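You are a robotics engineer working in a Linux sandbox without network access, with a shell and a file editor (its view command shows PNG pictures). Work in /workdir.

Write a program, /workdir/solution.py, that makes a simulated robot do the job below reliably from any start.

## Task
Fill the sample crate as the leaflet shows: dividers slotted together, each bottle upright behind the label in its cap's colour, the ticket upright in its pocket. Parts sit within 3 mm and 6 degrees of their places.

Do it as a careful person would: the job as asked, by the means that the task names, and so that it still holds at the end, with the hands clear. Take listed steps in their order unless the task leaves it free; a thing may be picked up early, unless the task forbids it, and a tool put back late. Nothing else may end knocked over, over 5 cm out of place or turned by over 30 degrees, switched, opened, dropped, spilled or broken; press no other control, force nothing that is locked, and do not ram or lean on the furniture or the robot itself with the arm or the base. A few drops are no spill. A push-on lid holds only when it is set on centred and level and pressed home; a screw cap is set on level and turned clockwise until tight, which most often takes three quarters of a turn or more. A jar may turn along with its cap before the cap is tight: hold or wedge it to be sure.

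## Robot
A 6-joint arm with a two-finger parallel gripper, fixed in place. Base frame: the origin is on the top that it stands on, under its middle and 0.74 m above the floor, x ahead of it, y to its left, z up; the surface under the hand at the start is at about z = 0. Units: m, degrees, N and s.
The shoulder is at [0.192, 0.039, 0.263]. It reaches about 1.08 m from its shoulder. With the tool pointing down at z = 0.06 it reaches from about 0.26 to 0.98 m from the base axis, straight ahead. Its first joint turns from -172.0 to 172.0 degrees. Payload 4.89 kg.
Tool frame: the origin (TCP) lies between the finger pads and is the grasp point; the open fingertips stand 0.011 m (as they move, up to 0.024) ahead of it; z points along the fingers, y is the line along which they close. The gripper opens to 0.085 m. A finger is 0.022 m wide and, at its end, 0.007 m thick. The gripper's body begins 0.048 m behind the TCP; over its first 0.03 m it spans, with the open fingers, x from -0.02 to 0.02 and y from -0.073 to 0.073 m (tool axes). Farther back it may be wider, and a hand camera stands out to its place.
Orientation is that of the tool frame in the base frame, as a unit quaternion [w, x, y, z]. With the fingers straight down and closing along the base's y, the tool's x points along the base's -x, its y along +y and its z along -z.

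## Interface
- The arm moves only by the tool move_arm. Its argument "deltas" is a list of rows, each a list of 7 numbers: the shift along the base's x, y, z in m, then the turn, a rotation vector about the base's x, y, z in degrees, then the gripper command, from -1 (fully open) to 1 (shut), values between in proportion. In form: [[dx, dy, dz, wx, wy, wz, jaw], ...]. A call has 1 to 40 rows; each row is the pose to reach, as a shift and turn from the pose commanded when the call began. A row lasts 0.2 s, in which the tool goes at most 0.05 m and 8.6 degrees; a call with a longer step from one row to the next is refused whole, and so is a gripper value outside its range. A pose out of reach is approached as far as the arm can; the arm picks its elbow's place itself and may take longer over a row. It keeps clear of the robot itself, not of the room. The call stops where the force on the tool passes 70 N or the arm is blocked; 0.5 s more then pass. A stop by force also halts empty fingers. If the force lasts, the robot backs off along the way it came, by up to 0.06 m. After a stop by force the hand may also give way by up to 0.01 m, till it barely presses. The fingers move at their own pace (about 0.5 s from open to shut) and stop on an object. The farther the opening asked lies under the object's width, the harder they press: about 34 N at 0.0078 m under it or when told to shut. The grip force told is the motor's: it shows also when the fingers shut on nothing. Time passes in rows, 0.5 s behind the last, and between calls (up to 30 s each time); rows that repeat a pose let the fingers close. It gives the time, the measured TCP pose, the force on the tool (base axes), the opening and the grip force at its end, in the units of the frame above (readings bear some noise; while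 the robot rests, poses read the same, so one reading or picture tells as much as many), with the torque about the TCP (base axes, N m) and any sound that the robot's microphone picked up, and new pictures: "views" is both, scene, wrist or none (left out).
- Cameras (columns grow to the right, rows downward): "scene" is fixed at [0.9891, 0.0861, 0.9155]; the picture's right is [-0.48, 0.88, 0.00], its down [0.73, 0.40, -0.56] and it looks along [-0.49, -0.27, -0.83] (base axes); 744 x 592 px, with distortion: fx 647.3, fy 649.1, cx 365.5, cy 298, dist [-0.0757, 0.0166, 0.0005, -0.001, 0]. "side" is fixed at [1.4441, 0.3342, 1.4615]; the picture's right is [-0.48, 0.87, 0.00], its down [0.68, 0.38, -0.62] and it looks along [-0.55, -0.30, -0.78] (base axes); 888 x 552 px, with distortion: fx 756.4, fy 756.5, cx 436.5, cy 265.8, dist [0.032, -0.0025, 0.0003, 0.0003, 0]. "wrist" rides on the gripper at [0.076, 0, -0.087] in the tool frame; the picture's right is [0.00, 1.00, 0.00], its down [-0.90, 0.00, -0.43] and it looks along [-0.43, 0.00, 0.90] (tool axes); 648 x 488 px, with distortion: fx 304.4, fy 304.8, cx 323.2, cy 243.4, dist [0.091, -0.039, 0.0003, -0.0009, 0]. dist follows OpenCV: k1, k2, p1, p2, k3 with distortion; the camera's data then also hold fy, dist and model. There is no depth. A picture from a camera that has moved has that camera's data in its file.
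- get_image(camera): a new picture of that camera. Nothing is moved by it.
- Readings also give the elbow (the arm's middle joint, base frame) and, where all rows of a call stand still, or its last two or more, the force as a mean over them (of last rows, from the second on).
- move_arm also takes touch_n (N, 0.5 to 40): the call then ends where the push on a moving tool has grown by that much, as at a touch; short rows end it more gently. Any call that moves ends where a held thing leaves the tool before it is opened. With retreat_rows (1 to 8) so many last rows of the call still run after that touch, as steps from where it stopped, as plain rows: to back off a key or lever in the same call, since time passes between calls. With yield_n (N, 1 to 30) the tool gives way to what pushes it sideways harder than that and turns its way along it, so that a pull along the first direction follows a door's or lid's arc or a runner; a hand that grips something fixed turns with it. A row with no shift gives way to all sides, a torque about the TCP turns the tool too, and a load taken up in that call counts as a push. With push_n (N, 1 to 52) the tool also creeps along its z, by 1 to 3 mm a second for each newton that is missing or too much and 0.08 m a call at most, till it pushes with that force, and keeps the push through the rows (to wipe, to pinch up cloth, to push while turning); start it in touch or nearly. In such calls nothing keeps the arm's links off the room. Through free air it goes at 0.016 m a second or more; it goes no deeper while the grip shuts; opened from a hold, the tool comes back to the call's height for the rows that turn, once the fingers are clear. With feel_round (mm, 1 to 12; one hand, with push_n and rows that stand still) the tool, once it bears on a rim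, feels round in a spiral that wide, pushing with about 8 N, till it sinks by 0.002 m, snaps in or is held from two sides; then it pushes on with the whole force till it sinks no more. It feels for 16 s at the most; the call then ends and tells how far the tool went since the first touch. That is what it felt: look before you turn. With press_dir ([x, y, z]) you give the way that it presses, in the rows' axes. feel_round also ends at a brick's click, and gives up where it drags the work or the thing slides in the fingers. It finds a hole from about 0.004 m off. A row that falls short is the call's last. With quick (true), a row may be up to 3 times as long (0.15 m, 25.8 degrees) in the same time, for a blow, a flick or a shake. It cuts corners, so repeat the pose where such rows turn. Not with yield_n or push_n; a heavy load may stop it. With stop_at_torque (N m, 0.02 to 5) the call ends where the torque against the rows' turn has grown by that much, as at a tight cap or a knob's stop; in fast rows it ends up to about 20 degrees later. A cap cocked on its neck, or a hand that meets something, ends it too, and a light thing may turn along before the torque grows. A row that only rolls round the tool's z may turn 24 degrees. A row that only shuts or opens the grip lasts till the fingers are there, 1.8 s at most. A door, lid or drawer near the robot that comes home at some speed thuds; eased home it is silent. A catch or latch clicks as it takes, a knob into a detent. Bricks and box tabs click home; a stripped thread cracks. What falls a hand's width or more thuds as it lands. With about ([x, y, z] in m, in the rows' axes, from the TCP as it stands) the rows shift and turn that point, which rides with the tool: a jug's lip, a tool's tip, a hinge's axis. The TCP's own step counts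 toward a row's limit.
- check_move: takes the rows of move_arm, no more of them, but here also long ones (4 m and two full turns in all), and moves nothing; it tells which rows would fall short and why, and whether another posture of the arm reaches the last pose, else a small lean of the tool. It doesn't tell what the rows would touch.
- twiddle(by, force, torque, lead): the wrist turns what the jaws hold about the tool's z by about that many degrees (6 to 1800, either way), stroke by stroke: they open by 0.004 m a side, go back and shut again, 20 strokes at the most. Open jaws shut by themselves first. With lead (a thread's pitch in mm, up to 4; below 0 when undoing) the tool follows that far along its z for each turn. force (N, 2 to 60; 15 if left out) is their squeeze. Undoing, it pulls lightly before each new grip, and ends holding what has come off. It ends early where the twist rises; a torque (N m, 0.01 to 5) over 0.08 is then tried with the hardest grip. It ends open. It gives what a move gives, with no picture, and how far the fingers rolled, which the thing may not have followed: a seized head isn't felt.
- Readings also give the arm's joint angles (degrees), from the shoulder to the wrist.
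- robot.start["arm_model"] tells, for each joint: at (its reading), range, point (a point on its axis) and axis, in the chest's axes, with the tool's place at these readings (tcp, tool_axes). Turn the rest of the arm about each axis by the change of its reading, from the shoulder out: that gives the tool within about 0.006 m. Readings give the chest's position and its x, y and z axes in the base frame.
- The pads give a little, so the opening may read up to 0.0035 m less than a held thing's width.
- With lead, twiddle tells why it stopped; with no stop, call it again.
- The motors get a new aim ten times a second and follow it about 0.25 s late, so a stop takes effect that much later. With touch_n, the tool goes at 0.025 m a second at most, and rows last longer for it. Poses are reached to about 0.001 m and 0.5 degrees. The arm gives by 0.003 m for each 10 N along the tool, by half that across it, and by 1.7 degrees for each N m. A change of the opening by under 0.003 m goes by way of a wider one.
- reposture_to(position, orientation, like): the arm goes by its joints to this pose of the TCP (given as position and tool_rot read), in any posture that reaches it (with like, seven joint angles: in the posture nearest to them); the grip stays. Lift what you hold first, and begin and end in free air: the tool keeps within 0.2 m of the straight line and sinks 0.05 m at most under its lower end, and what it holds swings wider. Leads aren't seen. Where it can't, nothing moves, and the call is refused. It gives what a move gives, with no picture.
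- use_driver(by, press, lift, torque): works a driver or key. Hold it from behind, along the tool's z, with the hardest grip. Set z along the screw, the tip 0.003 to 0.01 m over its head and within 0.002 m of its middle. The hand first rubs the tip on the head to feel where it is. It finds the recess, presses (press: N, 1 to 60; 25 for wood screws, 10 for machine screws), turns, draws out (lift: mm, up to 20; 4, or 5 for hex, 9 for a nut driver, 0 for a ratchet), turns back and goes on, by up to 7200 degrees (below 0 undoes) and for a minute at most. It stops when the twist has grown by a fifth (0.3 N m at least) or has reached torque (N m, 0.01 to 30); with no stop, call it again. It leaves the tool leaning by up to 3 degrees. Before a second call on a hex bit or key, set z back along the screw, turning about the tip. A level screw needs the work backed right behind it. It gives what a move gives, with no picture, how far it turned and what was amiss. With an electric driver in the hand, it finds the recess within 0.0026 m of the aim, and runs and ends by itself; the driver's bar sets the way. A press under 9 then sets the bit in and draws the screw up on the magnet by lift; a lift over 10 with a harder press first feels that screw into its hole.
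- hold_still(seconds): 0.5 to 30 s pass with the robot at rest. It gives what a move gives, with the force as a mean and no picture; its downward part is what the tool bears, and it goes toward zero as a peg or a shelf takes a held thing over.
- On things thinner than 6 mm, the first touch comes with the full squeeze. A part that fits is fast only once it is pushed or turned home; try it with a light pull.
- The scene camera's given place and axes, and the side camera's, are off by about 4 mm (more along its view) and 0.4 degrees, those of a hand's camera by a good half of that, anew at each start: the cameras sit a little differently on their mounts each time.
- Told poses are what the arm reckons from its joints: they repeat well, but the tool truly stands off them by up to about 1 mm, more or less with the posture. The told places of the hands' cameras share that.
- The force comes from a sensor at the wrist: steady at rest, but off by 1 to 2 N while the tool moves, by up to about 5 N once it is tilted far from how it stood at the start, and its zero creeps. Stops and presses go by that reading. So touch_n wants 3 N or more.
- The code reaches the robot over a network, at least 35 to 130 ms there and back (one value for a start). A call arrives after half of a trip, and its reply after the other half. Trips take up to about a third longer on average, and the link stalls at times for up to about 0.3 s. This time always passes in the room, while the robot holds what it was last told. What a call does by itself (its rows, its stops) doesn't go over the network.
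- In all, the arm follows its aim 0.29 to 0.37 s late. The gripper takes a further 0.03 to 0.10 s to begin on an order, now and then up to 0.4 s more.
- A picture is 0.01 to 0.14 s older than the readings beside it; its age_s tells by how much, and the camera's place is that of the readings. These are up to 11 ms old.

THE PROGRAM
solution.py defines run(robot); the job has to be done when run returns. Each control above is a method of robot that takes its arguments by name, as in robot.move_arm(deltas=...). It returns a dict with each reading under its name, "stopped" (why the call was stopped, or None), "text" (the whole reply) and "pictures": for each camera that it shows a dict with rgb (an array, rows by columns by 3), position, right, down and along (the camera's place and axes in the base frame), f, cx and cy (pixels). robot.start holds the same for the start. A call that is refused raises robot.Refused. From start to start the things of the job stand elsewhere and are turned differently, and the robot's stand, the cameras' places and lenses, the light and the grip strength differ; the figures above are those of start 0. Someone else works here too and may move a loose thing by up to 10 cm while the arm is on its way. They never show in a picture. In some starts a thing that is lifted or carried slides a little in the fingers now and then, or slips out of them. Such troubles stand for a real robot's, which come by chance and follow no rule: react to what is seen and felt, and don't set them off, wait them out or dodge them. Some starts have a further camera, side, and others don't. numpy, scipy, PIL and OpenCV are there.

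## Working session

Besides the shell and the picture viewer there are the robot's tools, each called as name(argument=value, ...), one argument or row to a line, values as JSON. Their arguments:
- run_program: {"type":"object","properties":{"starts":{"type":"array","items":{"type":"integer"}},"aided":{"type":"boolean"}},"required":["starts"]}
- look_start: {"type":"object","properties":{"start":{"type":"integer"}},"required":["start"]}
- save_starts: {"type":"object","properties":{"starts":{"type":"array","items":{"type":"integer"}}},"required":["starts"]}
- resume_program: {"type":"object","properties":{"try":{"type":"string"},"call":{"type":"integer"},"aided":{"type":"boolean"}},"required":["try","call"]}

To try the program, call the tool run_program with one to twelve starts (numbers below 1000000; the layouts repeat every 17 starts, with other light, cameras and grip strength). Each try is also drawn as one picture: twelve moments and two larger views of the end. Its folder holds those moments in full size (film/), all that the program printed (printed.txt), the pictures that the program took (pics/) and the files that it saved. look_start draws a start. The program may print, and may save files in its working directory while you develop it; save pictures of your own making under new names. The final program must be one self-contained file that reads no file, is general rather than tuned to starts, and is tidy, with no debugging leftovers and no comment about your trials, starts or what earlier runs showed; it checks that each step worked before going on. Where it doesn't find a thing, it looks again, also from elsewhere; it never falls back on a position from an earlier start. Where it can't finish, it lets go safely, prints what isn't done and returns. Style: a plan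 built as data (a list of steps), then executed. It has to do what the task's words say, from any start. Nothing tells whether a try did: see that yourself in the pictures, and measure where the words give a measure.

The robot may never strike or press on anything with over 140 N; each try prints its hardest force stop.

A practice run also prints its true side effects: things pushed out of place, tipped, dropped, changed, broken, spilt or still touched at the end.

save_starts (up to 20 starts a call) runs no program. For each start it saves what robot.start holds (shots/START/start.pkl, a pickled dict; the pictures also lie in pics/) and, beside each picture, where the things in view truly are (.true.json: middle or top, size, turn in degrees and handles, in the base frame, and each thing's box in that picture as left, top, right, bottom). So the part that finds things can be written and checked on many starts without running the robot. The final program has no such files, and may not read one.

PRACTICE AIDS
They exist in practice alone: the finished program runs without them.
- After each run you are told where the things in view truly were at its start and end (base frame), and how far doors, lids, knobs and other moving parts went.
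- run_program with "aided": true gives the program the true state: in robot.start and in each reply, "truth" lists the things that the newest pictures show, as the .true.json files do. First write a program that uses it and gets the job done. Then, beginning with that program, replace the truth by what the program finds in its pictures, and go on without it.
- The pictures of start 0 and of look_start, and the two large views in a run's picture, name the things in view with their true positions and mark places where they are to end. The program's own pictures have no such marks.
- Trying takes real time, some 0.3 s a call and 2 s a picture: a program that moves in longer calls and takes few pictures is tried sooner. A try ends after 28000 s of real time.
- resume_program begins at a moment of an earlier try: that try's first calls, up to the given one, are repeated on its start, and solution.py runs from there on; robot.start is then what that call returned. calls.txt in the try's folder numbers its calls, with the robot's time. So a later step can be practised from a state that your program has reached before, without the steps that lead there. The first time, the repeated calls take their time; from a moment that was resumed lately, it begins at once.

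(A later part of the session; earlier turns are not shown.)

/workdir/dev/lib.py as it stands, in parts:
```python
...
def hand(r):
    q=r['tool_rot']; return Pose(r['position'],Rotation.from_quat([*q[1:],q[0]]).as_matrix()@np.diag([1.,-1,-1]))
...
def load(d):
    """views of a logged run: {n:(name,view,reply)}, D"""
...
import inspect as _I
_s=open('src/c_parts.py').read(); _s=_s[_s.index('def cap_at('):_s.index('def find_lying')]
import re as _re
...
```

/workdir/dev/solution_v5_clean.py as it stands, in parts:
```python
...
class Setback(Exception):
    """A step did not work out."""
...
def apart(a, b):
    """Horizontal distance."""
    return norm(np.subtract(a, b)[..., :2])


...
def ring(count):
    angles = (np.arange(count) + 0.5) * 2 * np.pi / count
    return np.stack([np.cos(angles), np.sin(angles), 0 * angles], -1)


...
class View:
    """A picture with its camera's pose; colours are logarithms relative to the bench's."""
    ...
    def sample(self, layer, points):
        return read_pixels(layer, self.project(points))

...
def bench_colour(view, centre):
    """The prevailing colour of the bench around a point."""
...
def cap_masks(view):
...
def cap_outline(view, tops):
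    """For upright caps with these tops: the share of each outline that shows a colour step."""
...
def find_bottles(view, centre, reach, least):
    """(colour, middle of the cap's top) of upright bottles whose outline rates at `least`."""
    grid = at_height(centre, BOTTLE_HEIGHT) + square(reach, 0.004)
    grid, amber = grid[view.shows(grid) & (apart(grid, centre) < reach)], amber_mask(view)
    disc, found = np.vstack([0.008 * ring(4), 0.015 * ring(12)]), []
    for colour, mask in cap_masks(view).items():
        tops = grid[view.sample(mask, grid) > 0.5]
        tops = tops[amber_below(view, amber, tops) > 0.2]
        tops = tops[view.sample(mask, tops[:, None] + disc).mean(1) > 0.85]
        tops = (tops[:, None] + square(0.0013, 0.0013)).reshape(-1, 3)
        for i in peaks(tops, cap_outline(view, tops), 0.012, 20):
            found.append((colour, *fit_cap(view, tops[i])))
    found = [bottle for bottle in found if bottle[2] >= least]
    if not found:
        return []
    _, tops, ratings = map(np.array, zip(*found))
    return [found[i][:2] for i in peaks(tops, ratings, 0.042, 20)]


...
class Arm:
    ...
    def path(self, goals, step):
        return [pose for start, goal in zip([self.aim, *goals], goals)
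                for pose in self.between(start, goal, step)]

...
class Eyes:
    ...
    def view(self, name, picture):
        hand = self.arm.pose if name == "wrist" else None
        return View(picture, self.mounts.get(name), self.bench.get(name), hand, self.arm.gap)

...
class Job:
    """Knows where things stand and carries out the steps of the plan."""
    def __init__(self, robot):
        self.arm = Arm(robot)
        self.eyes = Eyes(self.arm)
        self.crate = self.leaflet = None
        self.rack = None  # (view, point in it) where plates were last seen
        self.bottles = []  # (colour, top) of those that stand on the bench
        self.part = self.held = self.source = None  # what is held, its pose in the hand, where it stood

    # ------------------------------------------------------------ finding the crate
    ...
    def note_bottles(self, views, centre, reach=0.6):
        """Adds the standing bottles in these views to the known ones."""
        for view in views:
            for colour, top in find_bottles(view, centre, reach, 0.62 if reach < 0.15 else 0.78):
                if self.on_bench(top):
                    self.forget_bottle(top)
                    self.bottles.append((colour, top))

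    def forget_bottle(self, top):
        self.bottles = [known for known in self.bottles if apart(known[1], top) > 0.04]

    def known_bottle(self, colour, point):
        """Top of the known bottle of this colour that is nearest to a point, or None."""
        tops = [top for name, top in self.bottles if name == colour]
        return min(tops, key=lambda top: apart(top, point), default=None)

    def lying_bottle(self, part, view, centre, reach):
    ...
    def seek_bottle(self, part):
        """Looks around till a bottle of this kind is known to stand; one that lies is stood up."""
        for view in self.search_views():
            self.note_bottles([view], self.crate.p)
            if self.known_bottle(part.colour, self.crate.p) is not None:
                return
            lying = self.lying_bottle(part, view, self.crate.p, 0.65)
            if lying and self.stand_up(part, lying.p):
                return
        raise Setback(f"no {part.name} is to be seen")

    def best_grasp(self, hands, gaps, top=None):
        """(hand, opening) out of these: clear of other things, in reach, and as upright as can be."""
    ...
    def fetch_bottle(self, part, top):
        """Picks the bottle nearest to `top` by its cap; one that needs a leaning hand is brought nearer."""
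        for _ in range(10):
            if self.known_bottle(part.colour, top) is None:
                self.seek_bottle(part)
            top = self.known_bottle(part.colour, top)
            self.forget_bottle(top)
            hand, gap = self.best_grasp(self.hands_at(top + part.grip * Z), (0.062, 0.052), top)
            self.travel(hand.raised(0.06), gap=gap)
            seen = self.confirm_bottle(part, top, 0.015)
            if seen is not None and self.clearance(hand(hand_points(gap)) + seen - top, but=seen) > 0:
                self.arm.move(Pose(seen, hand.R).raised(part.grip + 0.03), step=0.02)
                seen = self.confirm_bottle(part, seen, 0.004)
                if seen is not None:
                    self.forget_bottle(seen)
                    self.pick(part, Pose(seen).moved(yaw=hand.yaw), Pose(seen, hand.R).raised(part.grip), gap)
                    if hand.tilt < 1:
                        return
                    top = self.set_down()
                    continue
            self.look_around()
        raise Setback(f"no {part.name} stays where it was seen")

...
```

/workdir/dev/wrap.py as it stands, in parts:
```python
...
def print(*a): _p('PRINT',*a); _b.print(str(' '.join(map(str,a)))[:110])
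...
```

View /workdir/runs/036_start312/film.png

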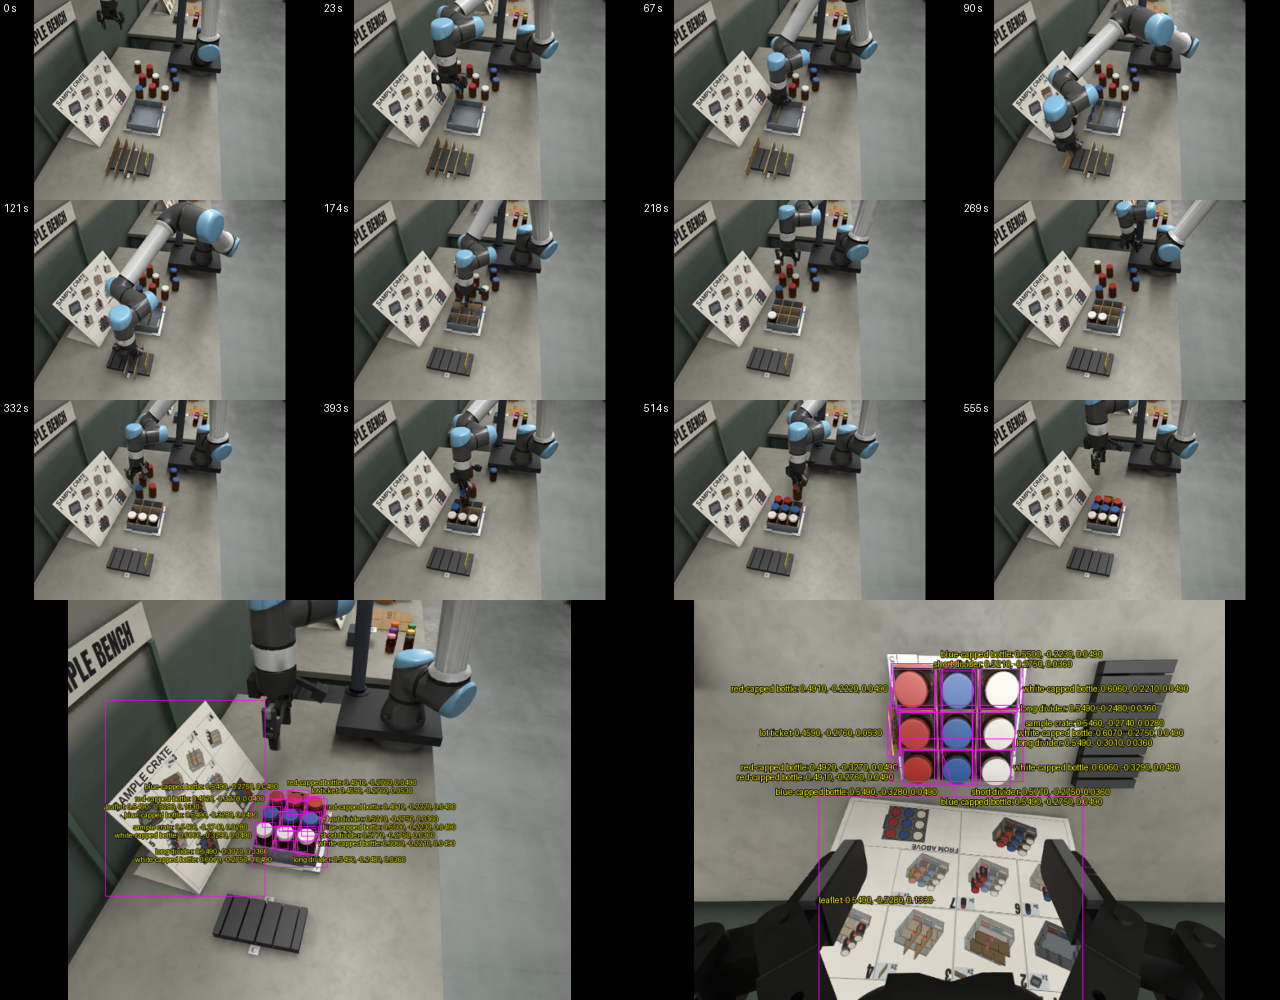

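```bash
cd /workdir && grep -v check_move runs/036_start312/calls.txt | awk '$1>=140 && $1<=470 {printf "%s:%s:%s ", $1,$2,substr($4,1,3)}'; echo; python - <<'E'
import json,glob
for d,a,b in (('036_start312',240,400),('036_start313',440,520)):
    print(d)
    for f in sorted(glob.glob(f'/workdir/runs/{d}/pics/*.json')):
        j=json.load(open(f))
        t=j.get('time_s',j.get('time'))
        if t is None: print(j.keys()); break
        if a<t<b: print(f.split('/')[-1][:-5], round(t), [round(x,3) for x in j['position']] if 'wrist' in f else '', end='; ')
    print()
E
awk '$2>=440 {printf "%s:%s:%s ", $1,$2,substr($4,1,3)}' runs/036_start313/calls.txt
```

```text
143:251.3:mov 144:251.4:get 145:252.7:mov 146:252.8:get 147:253.1:get 148:253.3:get 297:269.2:get 298:269.4:get 299:269.7:get 300:274.5:mov 301:274.6:get 302:277.4:mov 303:277.5:get 451:293.9:mov 452:296.4:mov 453:296.5:get 454:296.8:get 455:297.0:get 456:299.0:mov 457:299.1:get 458:301.6:mov 459:301.8:get 461:306.6:mov 462:306.7:get 463:307.9:mov 464:308.1:get 465:309.1:mov 466:311.0:mov 467:312.1:mov 468:313.2:mov 469:317.5:mov 470:318.7:mov 
036_start312
dict_keys(['position', 'right', 'down', 'along', 'f', 'cx', 'cy', 'fy', 'dist', 'model', 'age_s'])

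036_start313
dict_keys(['position', 'right', 'down', 'along', 'f', 'cx', 'cy', 'fy', 'dist', 'model', 'age_s'])

267:442.2:mov 268:443.4:mov 269:444.9:mov 270:447.7:mov 271:447.7:get 272:451.9:mov 273:451.9:get 274:453.3:mov 275:455.2:mov 276:456.4:mov 277:457.5:mov 278:458.4:mov 279:459.9:mov 280:462.5:mov 281:462.6:get 282:462.7:get 283:462.9:get 284:466.3:mov 285:466.4:get 286:468.6:mov 287:468.7:get 288:472.8:mov 289:472.9:get 290:474.3:mov 291:476.2:mov 292:477.4:mov 293:478.7:mov 294:479.5:mov 295:481.0:mov 296:483.6:mov 297:483.6:get 298:483.8:get 299:484.0:get 300:487.4:mov 301:487.5:get 302:489.7:mov 303:489.7:get 304:493.9:mov 305:493.9:get 306:495.3:mov 307:497.3:mov 308:498.4:mov 309:499.6:mov 310:503.7:mov 311:504.9:mov 312:509.0:mov 313:510.6:mov 314:512.2:mov 315:514.4:mov 316:514.4:get 317:516.0:mov 318:516.1:get 319:517.5:mov 320:519.2:mov 
```

```bash
cd /workdir && python - <<'E'
import glob,json,cv2,numpy as np
def pics(d):
    calls=[int(l.split()[0]) for l in open(f'runs/{d}/calls.txt') if 'get_image' in l]
    fs=sorted(f for f in glob.glob(f'runs/{d}/pics/*.png') if not f.split('/')[-1].startswith('000'))
    print(d,len(calls),len(fs))
    return dict(zip(calls,fs))
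def sheet(P,ns,out):
    ims=[]
    for n in ns:
        im=cv2.resize(cv2.imread(P[n]),(480,362)); j=json.load(open(P[n][:-4]+'.json'))
        cv2.putText(im,f"{n} {np.round(j['position'],3)}",(5,20),0,0.55,(0,255,255),2); ims.append(im)
    cv2.imwrite(out,np.vstack([np.hstack(ims[i:i+3]) for i in range(0,len(ims),3)]))
P=pics('036_start312'); print([n for n in P if 130<n<150]); sheet(P,[144,146,148,297,299,462],'v/a.png')
P=pics('036_start313'); sheet(P,[273,283,289,299,305,316],'v/b.png')
E
```

```text
036_start312 87 87
[139, 144, 146, 147, 148]
036_start313 76 76
```

View /workdir/v/a.png

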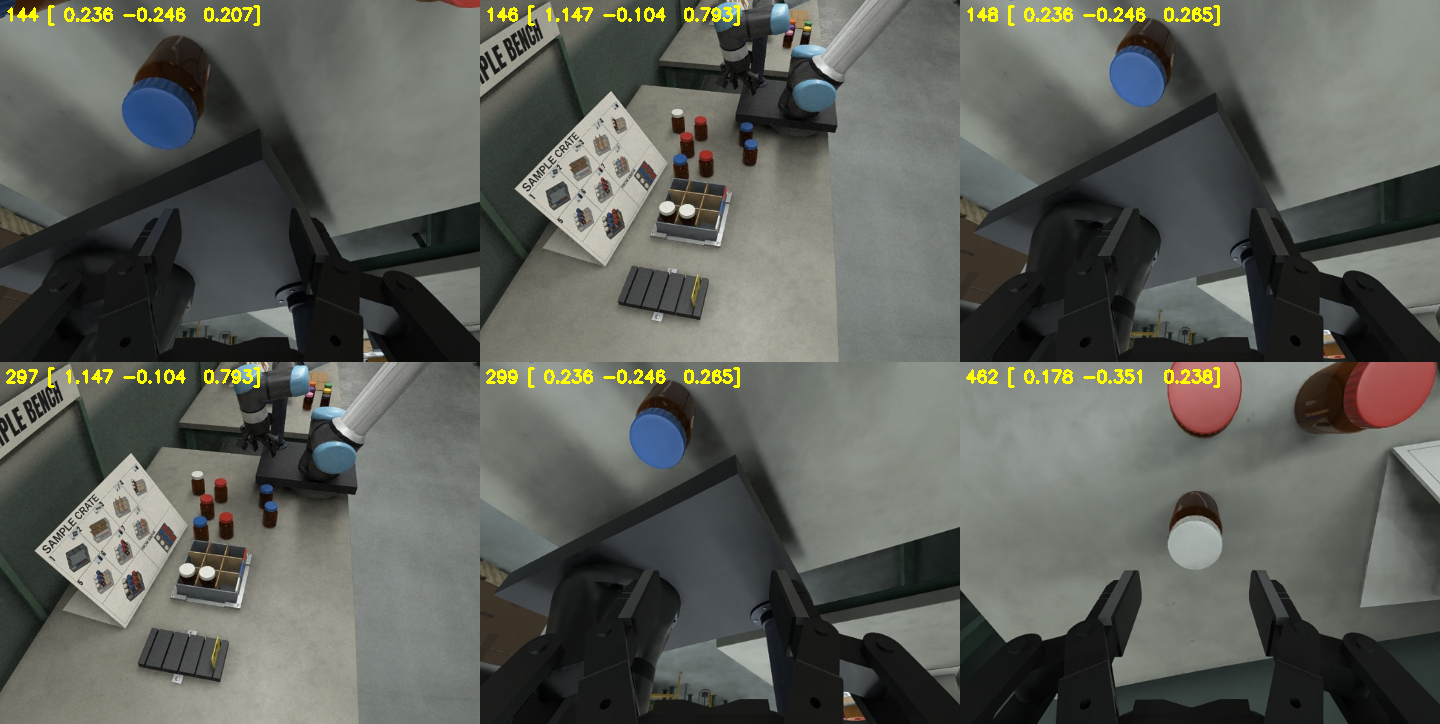

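View /workdir/v/b.png

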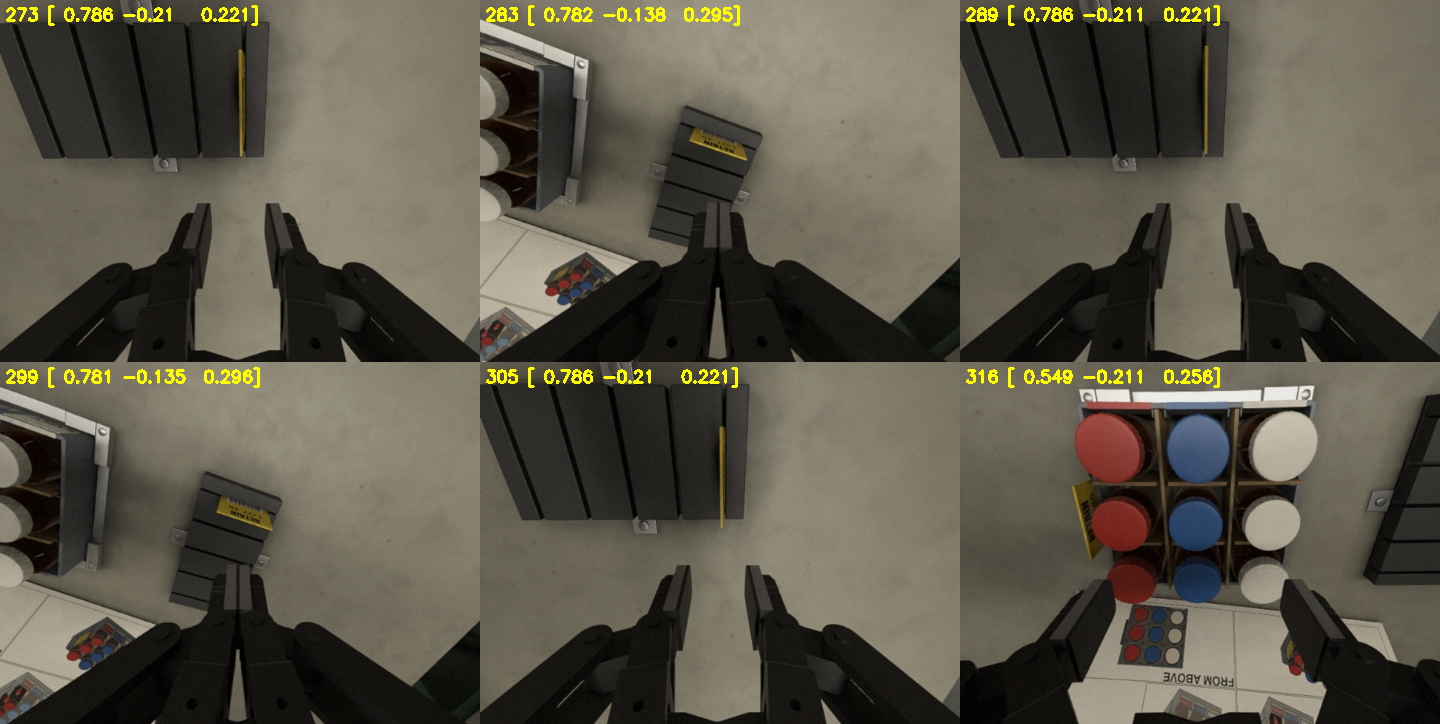

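```bash
cd /workdir && cat > dev/y2.py <<'E'
exec(open('dev/lib.py').read())
d='036_start312'
calls=[int(l.split()[0]) for l in open(f'runs/{d}/calls.txt') if 'get_image' in l]
fs=sorted(f for f in glob.glob(f'runs/{d}/pics/*.png') if not f.split('/')[-1].startswith('000'))
P=dict(zip(calls,fs)); P[-1]=f'runs/{d}/pics/000_scene.png'; P[-2]=f'runs/{d}/pics/000_side.png'
def pic(n): return {**json.load(open(P[n][:-4]+'.json')),'rgb':cv2.imread(P[n])[...,::-1].copy()}
c=np.array([.55,-.275,0])
B={'scene':bench_colour(View(pic(-1)),c),'side':bench_colour(View(pic(-2)),c),'wrist':bench_colour(View(pic(3)),c)}
for n in (-1,-2,144,146,147,148,297,298,299,453,454,455):
    name=P[n].split('_')[-1][:-4]; v=View(pic(n),None,B[name])
    out=find_bottles(v,c,0.6,0.78) if name!='wrist' else find_bottles(v,v.camera((0,0.03,0.14)),0.14,0.62)
    print(n,name,[(np.round(t[:2],3).tolist(),round(float(v.sample(v.light,t+0.008*ring(8)).mean()),2),round(float(cap_outline(v,t[None])[0]),2)) for k,t in out if k=='white'])
E
python -W ignore dev/y2.py; cat > solution.py <<'E'
def run(robot):
    def rep(tag,r):
        t=[x for x in r.get('truth',[]) if 'ticket' in x['name']]
        print(tag,round(r['time'],1),r['position'],r['finger_gap'],r['grasp_force'],r['contact_force'],r['stopped'],[(x['centre'],x['tilt']) for x in t])
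    rep('start',robot.start)
    rep('close',robot.move_arm(deltas=[[0,0,0,0,0,0,1]],views='wrist'))
    rep('lift',robot.move_arm(deltas=[[0,0,.015,0,0,0,1],[0,0,.03,0,0,0,1]],views='wrist'))
    rep('rise',robot.move_arm(deltas=[[0,0,.015,0,0,0,1],[0,0,.03,0,0,0,1]],views='wrist'))
E
```

```text
-1 scene [([0.281, -0.281], 1.44, 0.89), ([0.383, -0.204], 1.45, 0.86), ([0.165, -0.427], 1.36, 0.84), ([0.332, -0.309], 0.78, 0.82), ([0.159, -0.204], 0.17, 0.78)]
-2 side [([0.275, -0.284], 1.64, 0.9), ([0.376, -0.208], 1.68, 0.88), ([0.161, -0.432], 1.59, 0.82)]
144 wrist []
146 scene [([0.606, -0.281], 1.53, 0.93), ([0.605, -0.335], 1.51, 0.91), ([0.166, -0.427], 1.43, 0.83), ([0.154, -0.199], 0.16, 0.8)]
147 side [([0.604, -0.288], 1.74, 0.93), ([0.602, -0.342], 1.74, 0.88), ([0.161, -0.432], 1.66, 0.82)]
148 wrist []
297 scene [([0.606, -0.281], 1.53, 0.93), ([0.605, -0.335], 1.52, 0.91), ([0.168, -0.426], 1.43, 0.83), ([0.155, -0.2], 0.18, 0.82)]
298 side [([0.604, -0.288], 1.74, 0.93), ([0.602, -0.342], 1.74, 0.88), ([0.161, -0.432], 1.67, 0.82)]
299 wrist []
453 scene [([0.606, -0.281], 1.02, 0.92), ([0.605, -0.335], 1.28, 0.92)]
454 side [([0.604, -0.288], 1.14, 0.93), ([0.603, -0.342], 1.5, 0.88)]
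455 wrist [([0.603, -0.276], 0.99, 0.94), ([0.599, -0.338], 1.22, 0.64)]
```

resume_program(
  try="036_start313",
  call=275,
  aided=true,
)

```text
start 313: the program ran to its end; ended at 458 s after 3 calls; force stops 0; side effects: none; picture: runs/037_start313/film.png
truly, at the start (base frame, m): long divider middle [0.81, -0.325, 0.036], turned 180.0 degrees; short divider middle [0.81, -0.245, 0.036], turned 180.0 degrees; long divider middle [0.81, -0.365, 0.036], turned 180.0 degrees; short divider middle [0.81, -0.285, 0.037], turned 180.0 degrees; lot ticket middle [0.81, -0.206, 0.04], turned 180.0 degrees; white-capped bottle middle [0.275, -0.274, 0.044], turned -20.0 degrees; white-capped bottle middle [0.48, -0.084, 0.044], turned 178.0 degrees; white-capped bottle middle [0.268, -0.447, 0.044], turned 152.0 degrees; blue-capped bottle middle [0.269, -0.106, 0.044], turned -120.0 degrees; blue-capped bottle middle [0.349, -0.355, 0.044], turned -87.0 degrees; blue-capped bottle middle [0.385, -0.178, 0.044], turned -102.0 degrees; red-capped bottle middle [0.357, -0.253, 0.044], turned -68.0 degrees; red-capped bottle middle [0.25, -0.368, 0.044], turned 95.0 degrees; red-capped bottle middle [0.208, -0.194, 0.044], turned 13.0 degrees
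truly, at the end (base frame, m): long divider middle [0.549, -0.302, 0.036], turned 180.0 degrees; short divider middle [0.521, -0.275, 0.036], turned 89.0 degrees; long divider middle [0.549, -0.249, 0.036], turned 180.0 degrees; short divider middle [0.578, -0.276, 0.036], turned 90.0 degrees; lot ticket middle [0.81, -0.206, 0.04], turned -180.0 degrees; white-capped bottle middle [0.606, -0.276, 0.049], turned 56.0 degrees; white-capped bottle middle [0.606, -0.33, 0.049], turned -150.0 degrees; white-capped bottle middle [0.606, -0.223, 0.049], turned -117.0 degrees; blue-capped bottle middle [0.55, -0.223, 0.049], turned -89.0 degrees; blue-capped bottle middle [0.547, -0.276, 0.049], turned -11.0 degrees; blue-capped bottle middle [0.548, -0.329, 0.049], turned -53.0 degrees; red-capped bottle middle [0.491, -0.328, 0.049], turned -7.0 degrees; red-capped bottle middle [0.49, -0.275, 0.049], turned -174.0 degrees; red-capped bottle middle [0.492, -0.222, 0.049], turned 34.0 degrees; sample crate middle [0.546, -0.275, 0.028], turned 180.0 degrees; leaflet middle [0.582, -0.524, 0.133], turned 172.0 degrees
start 455.2 [0.809, -0.2089, 0.0841] 0.0152 0.1 [0.4, -0.4, 1.5] None [([0.81, -0.206, 0.04], 3)]
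close 456.4 [0.8085, -0.2075, 0.0841] 0.0016 30.1 [1.2, 1.9, 1.6] None [([0.81, -0.206, 0.04], 1)]
lift 457.5 [0.8082, -0.2085, 0.1136] 0.0 28.6 [-0.6, -0.1, 0.0] None [([0.81, -0.206, 0.04], 2)]
rise 458.4 [0.8082, -0.2084, 0.1145] 0.0 28.9 [-0.3, -0.6, 0.2] stopped in row 2: the held thing left the tool; the commanded pose is now the measured one [([0.81, -0.206, 0.04], 2)]
```

```bash
cd /workdir && cp dev/solution_v5_clean.py solution.py && md5sum solution.py
```

```text
29b737ae793f942c7d4b54e78e3456ba  solution.py
```

```bash
cd /workdir && cat > dev/y3.py <<'E'
exec(open('dev/lib.py').read())
from multiprocessing import Pool
def one(d):
    V,D=load(d); out=[]
    for n,(c,mk,r,last) in V.items():
        W=[np.array(t['centre']) for t in r.get('truth',[]) if 'white' in t['name']]
        if c=='wrist' and not 0.05<last['finger_gap']<0.07: continue
        v=mk(); h=hand(last)
        cen=h.p if c=='wrist' else np.mean([t['centre'] for t in r['truth']],0)
        for k,t in find_bottles(v,cen,*((0.1,0.62) if c=='wrist' else (0.6,0.78))):
            if k=='white':
                out.append((c=='wrist',any(apart(t,w)<0.02 for w in W),round(float(v.sample(v.light,t+0.008*ring(8)).mean()),2)))
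    return out
if __name__=='__main__':
    R=sum(Pool(4).map(one,sorted(glob.glob('runs/03[014]_*'))),[])
    for w in (False,True):
        for real in (True,False):
            x=sorted(r[2] for r in R if r[0]==w and r[1]==real)
            print('wrist' if w else 'fixed','real' if real else 'false',len(x),x[:14],x[-4:])
E
time python -W ignore dev/y3.py
```

```text
fixed real 313 [0.39, 0.9, 1.03, 1.05, 1.1, 1.18, 1.18, 1.2, 1.2, 1.21, 1.22, 1.23, 1.23, 1.27] [1.95, 1.96, 1.97, 1.98]
fixed false 18 [0.19, 0.21, 0.21, 0.23, 0.24, 0.25, 0.28, 0.34, 0.37, 0.44, 0.5, 0.51, 0.61, 0.73] [0.78, 0.81, 0.87, 0.91]
wrist real 190 [0.5, 0.51, 0.55, 0.56, 0.56, 0.56, 0.61, 0.62, 0.63, 0.63, 0.66, 0.66, 0.68, 0.68] [1.5, 1.5, 1.63, 1.73]
wrist false 0 [] []
real	0m26.162s
user	0m48.556s
sys	0m2.847s
```

```bash
cd /workdir && python - <<'E'
import sys; sys.path.append('dev'); from ed import ed
ed('c_parts.py','''    for colour, mask in cap_masks(view).items():
        tops = grid''','''    for colour, mask in cap_masks(view).items():
        if colour == "white":
            mask *= view.light > 0.3
        tops = grid''')
ed('e_job.py','''        self.bottles = []  # (colour, top) of those that stand on the bench
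''','''        self.bottles = []  # (colour, top) of those that stand on the bench
        self.misses = []  # places where the hand went for a bottle in vain
''','''        """Top of the known bottle of this colour that is nearest to a point, or None."""
        tops = [top for name, top in self.bottles if name == colour]
        return min(tops, key=lambda top: apart(top, point), default=None)
''','''        """Top of the known bottle of this colour nearest to a point, or None; missed places come last."""
        def misses(top):
            return sum(apart(top, miss) < 0.03 for miss in self.misses)

        tops = [top for name, top in self.bottles if name == colour and misses(top) < 3]
        return min(tops, key=lambda top: (misses(top), apart(top, point)), default=None)
''','''        raise Setback(f"no {part.name} is to be seen")
''','''        self.misses.clear()
        raise Setback(f"no {part.name} is to be seen")
''','''            self.forget_bottle(top)
            hand, gap = self.best_grasp(''','''            self.forget_bottle(top)
            self.misses.append(top)
            hand, gap = self.best_grasp(''','''                    self.forget_bottle(seen)
''','''                    self.forget_bottle(seen)
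                    self.misses.pop()
''')
E
sh dev/mk.sh clean && python dev/lint.py | grep -v 'unused local'; (cd /tmp/sm && python - <<'E'
exec(open('/workdir/solution.py').read())
j=Job.__new__(Job); a,b=np.array([0,0,.088]),np.array([.2,0,.088])
j.bottles=[('white',a),('white',b)]
for m in ([],[a],[a,b],[a]*3+[b]*3):
    j.misses=m; print(j.known_bottle('white',a))
E
); diff dev/solution_v5_clean.py solution.py | grep -c '^[<>]'; python -W ignore dev/y2.py | cut -c1-170 | sed -n '1p;4p;7p'; md5sum solution.py
```

```text
UNDEF top colour
long lines [] 1317
[0.    0.    0.088]
[0.2   0.    0.088]
[0.    0.    0.088]
None
15
-1 scene [([0.281, -0.281], 1.44, 0.89), ([0.383, -0.204], 1.45, 0.86), ([0.165, -0.427], 1.36, 0.84), ([0.332, -0.309], 0.78, 0.82)]
146 scene [([0.606, -0.281], 1.53, 0.93), ([0.605, -0.335], 1.51, 0.91), ([0.166, -0.427], 1.43, 0.83)]
297 scene [([0.606, -0.281], 1.53, 0.93), ([0.605, -0.335], 1.52, 0.91), ([0.168, -0.426], 1.43, 0.83)]
9a6288c2255ca556e4d98f513192d34f  solution.py
```

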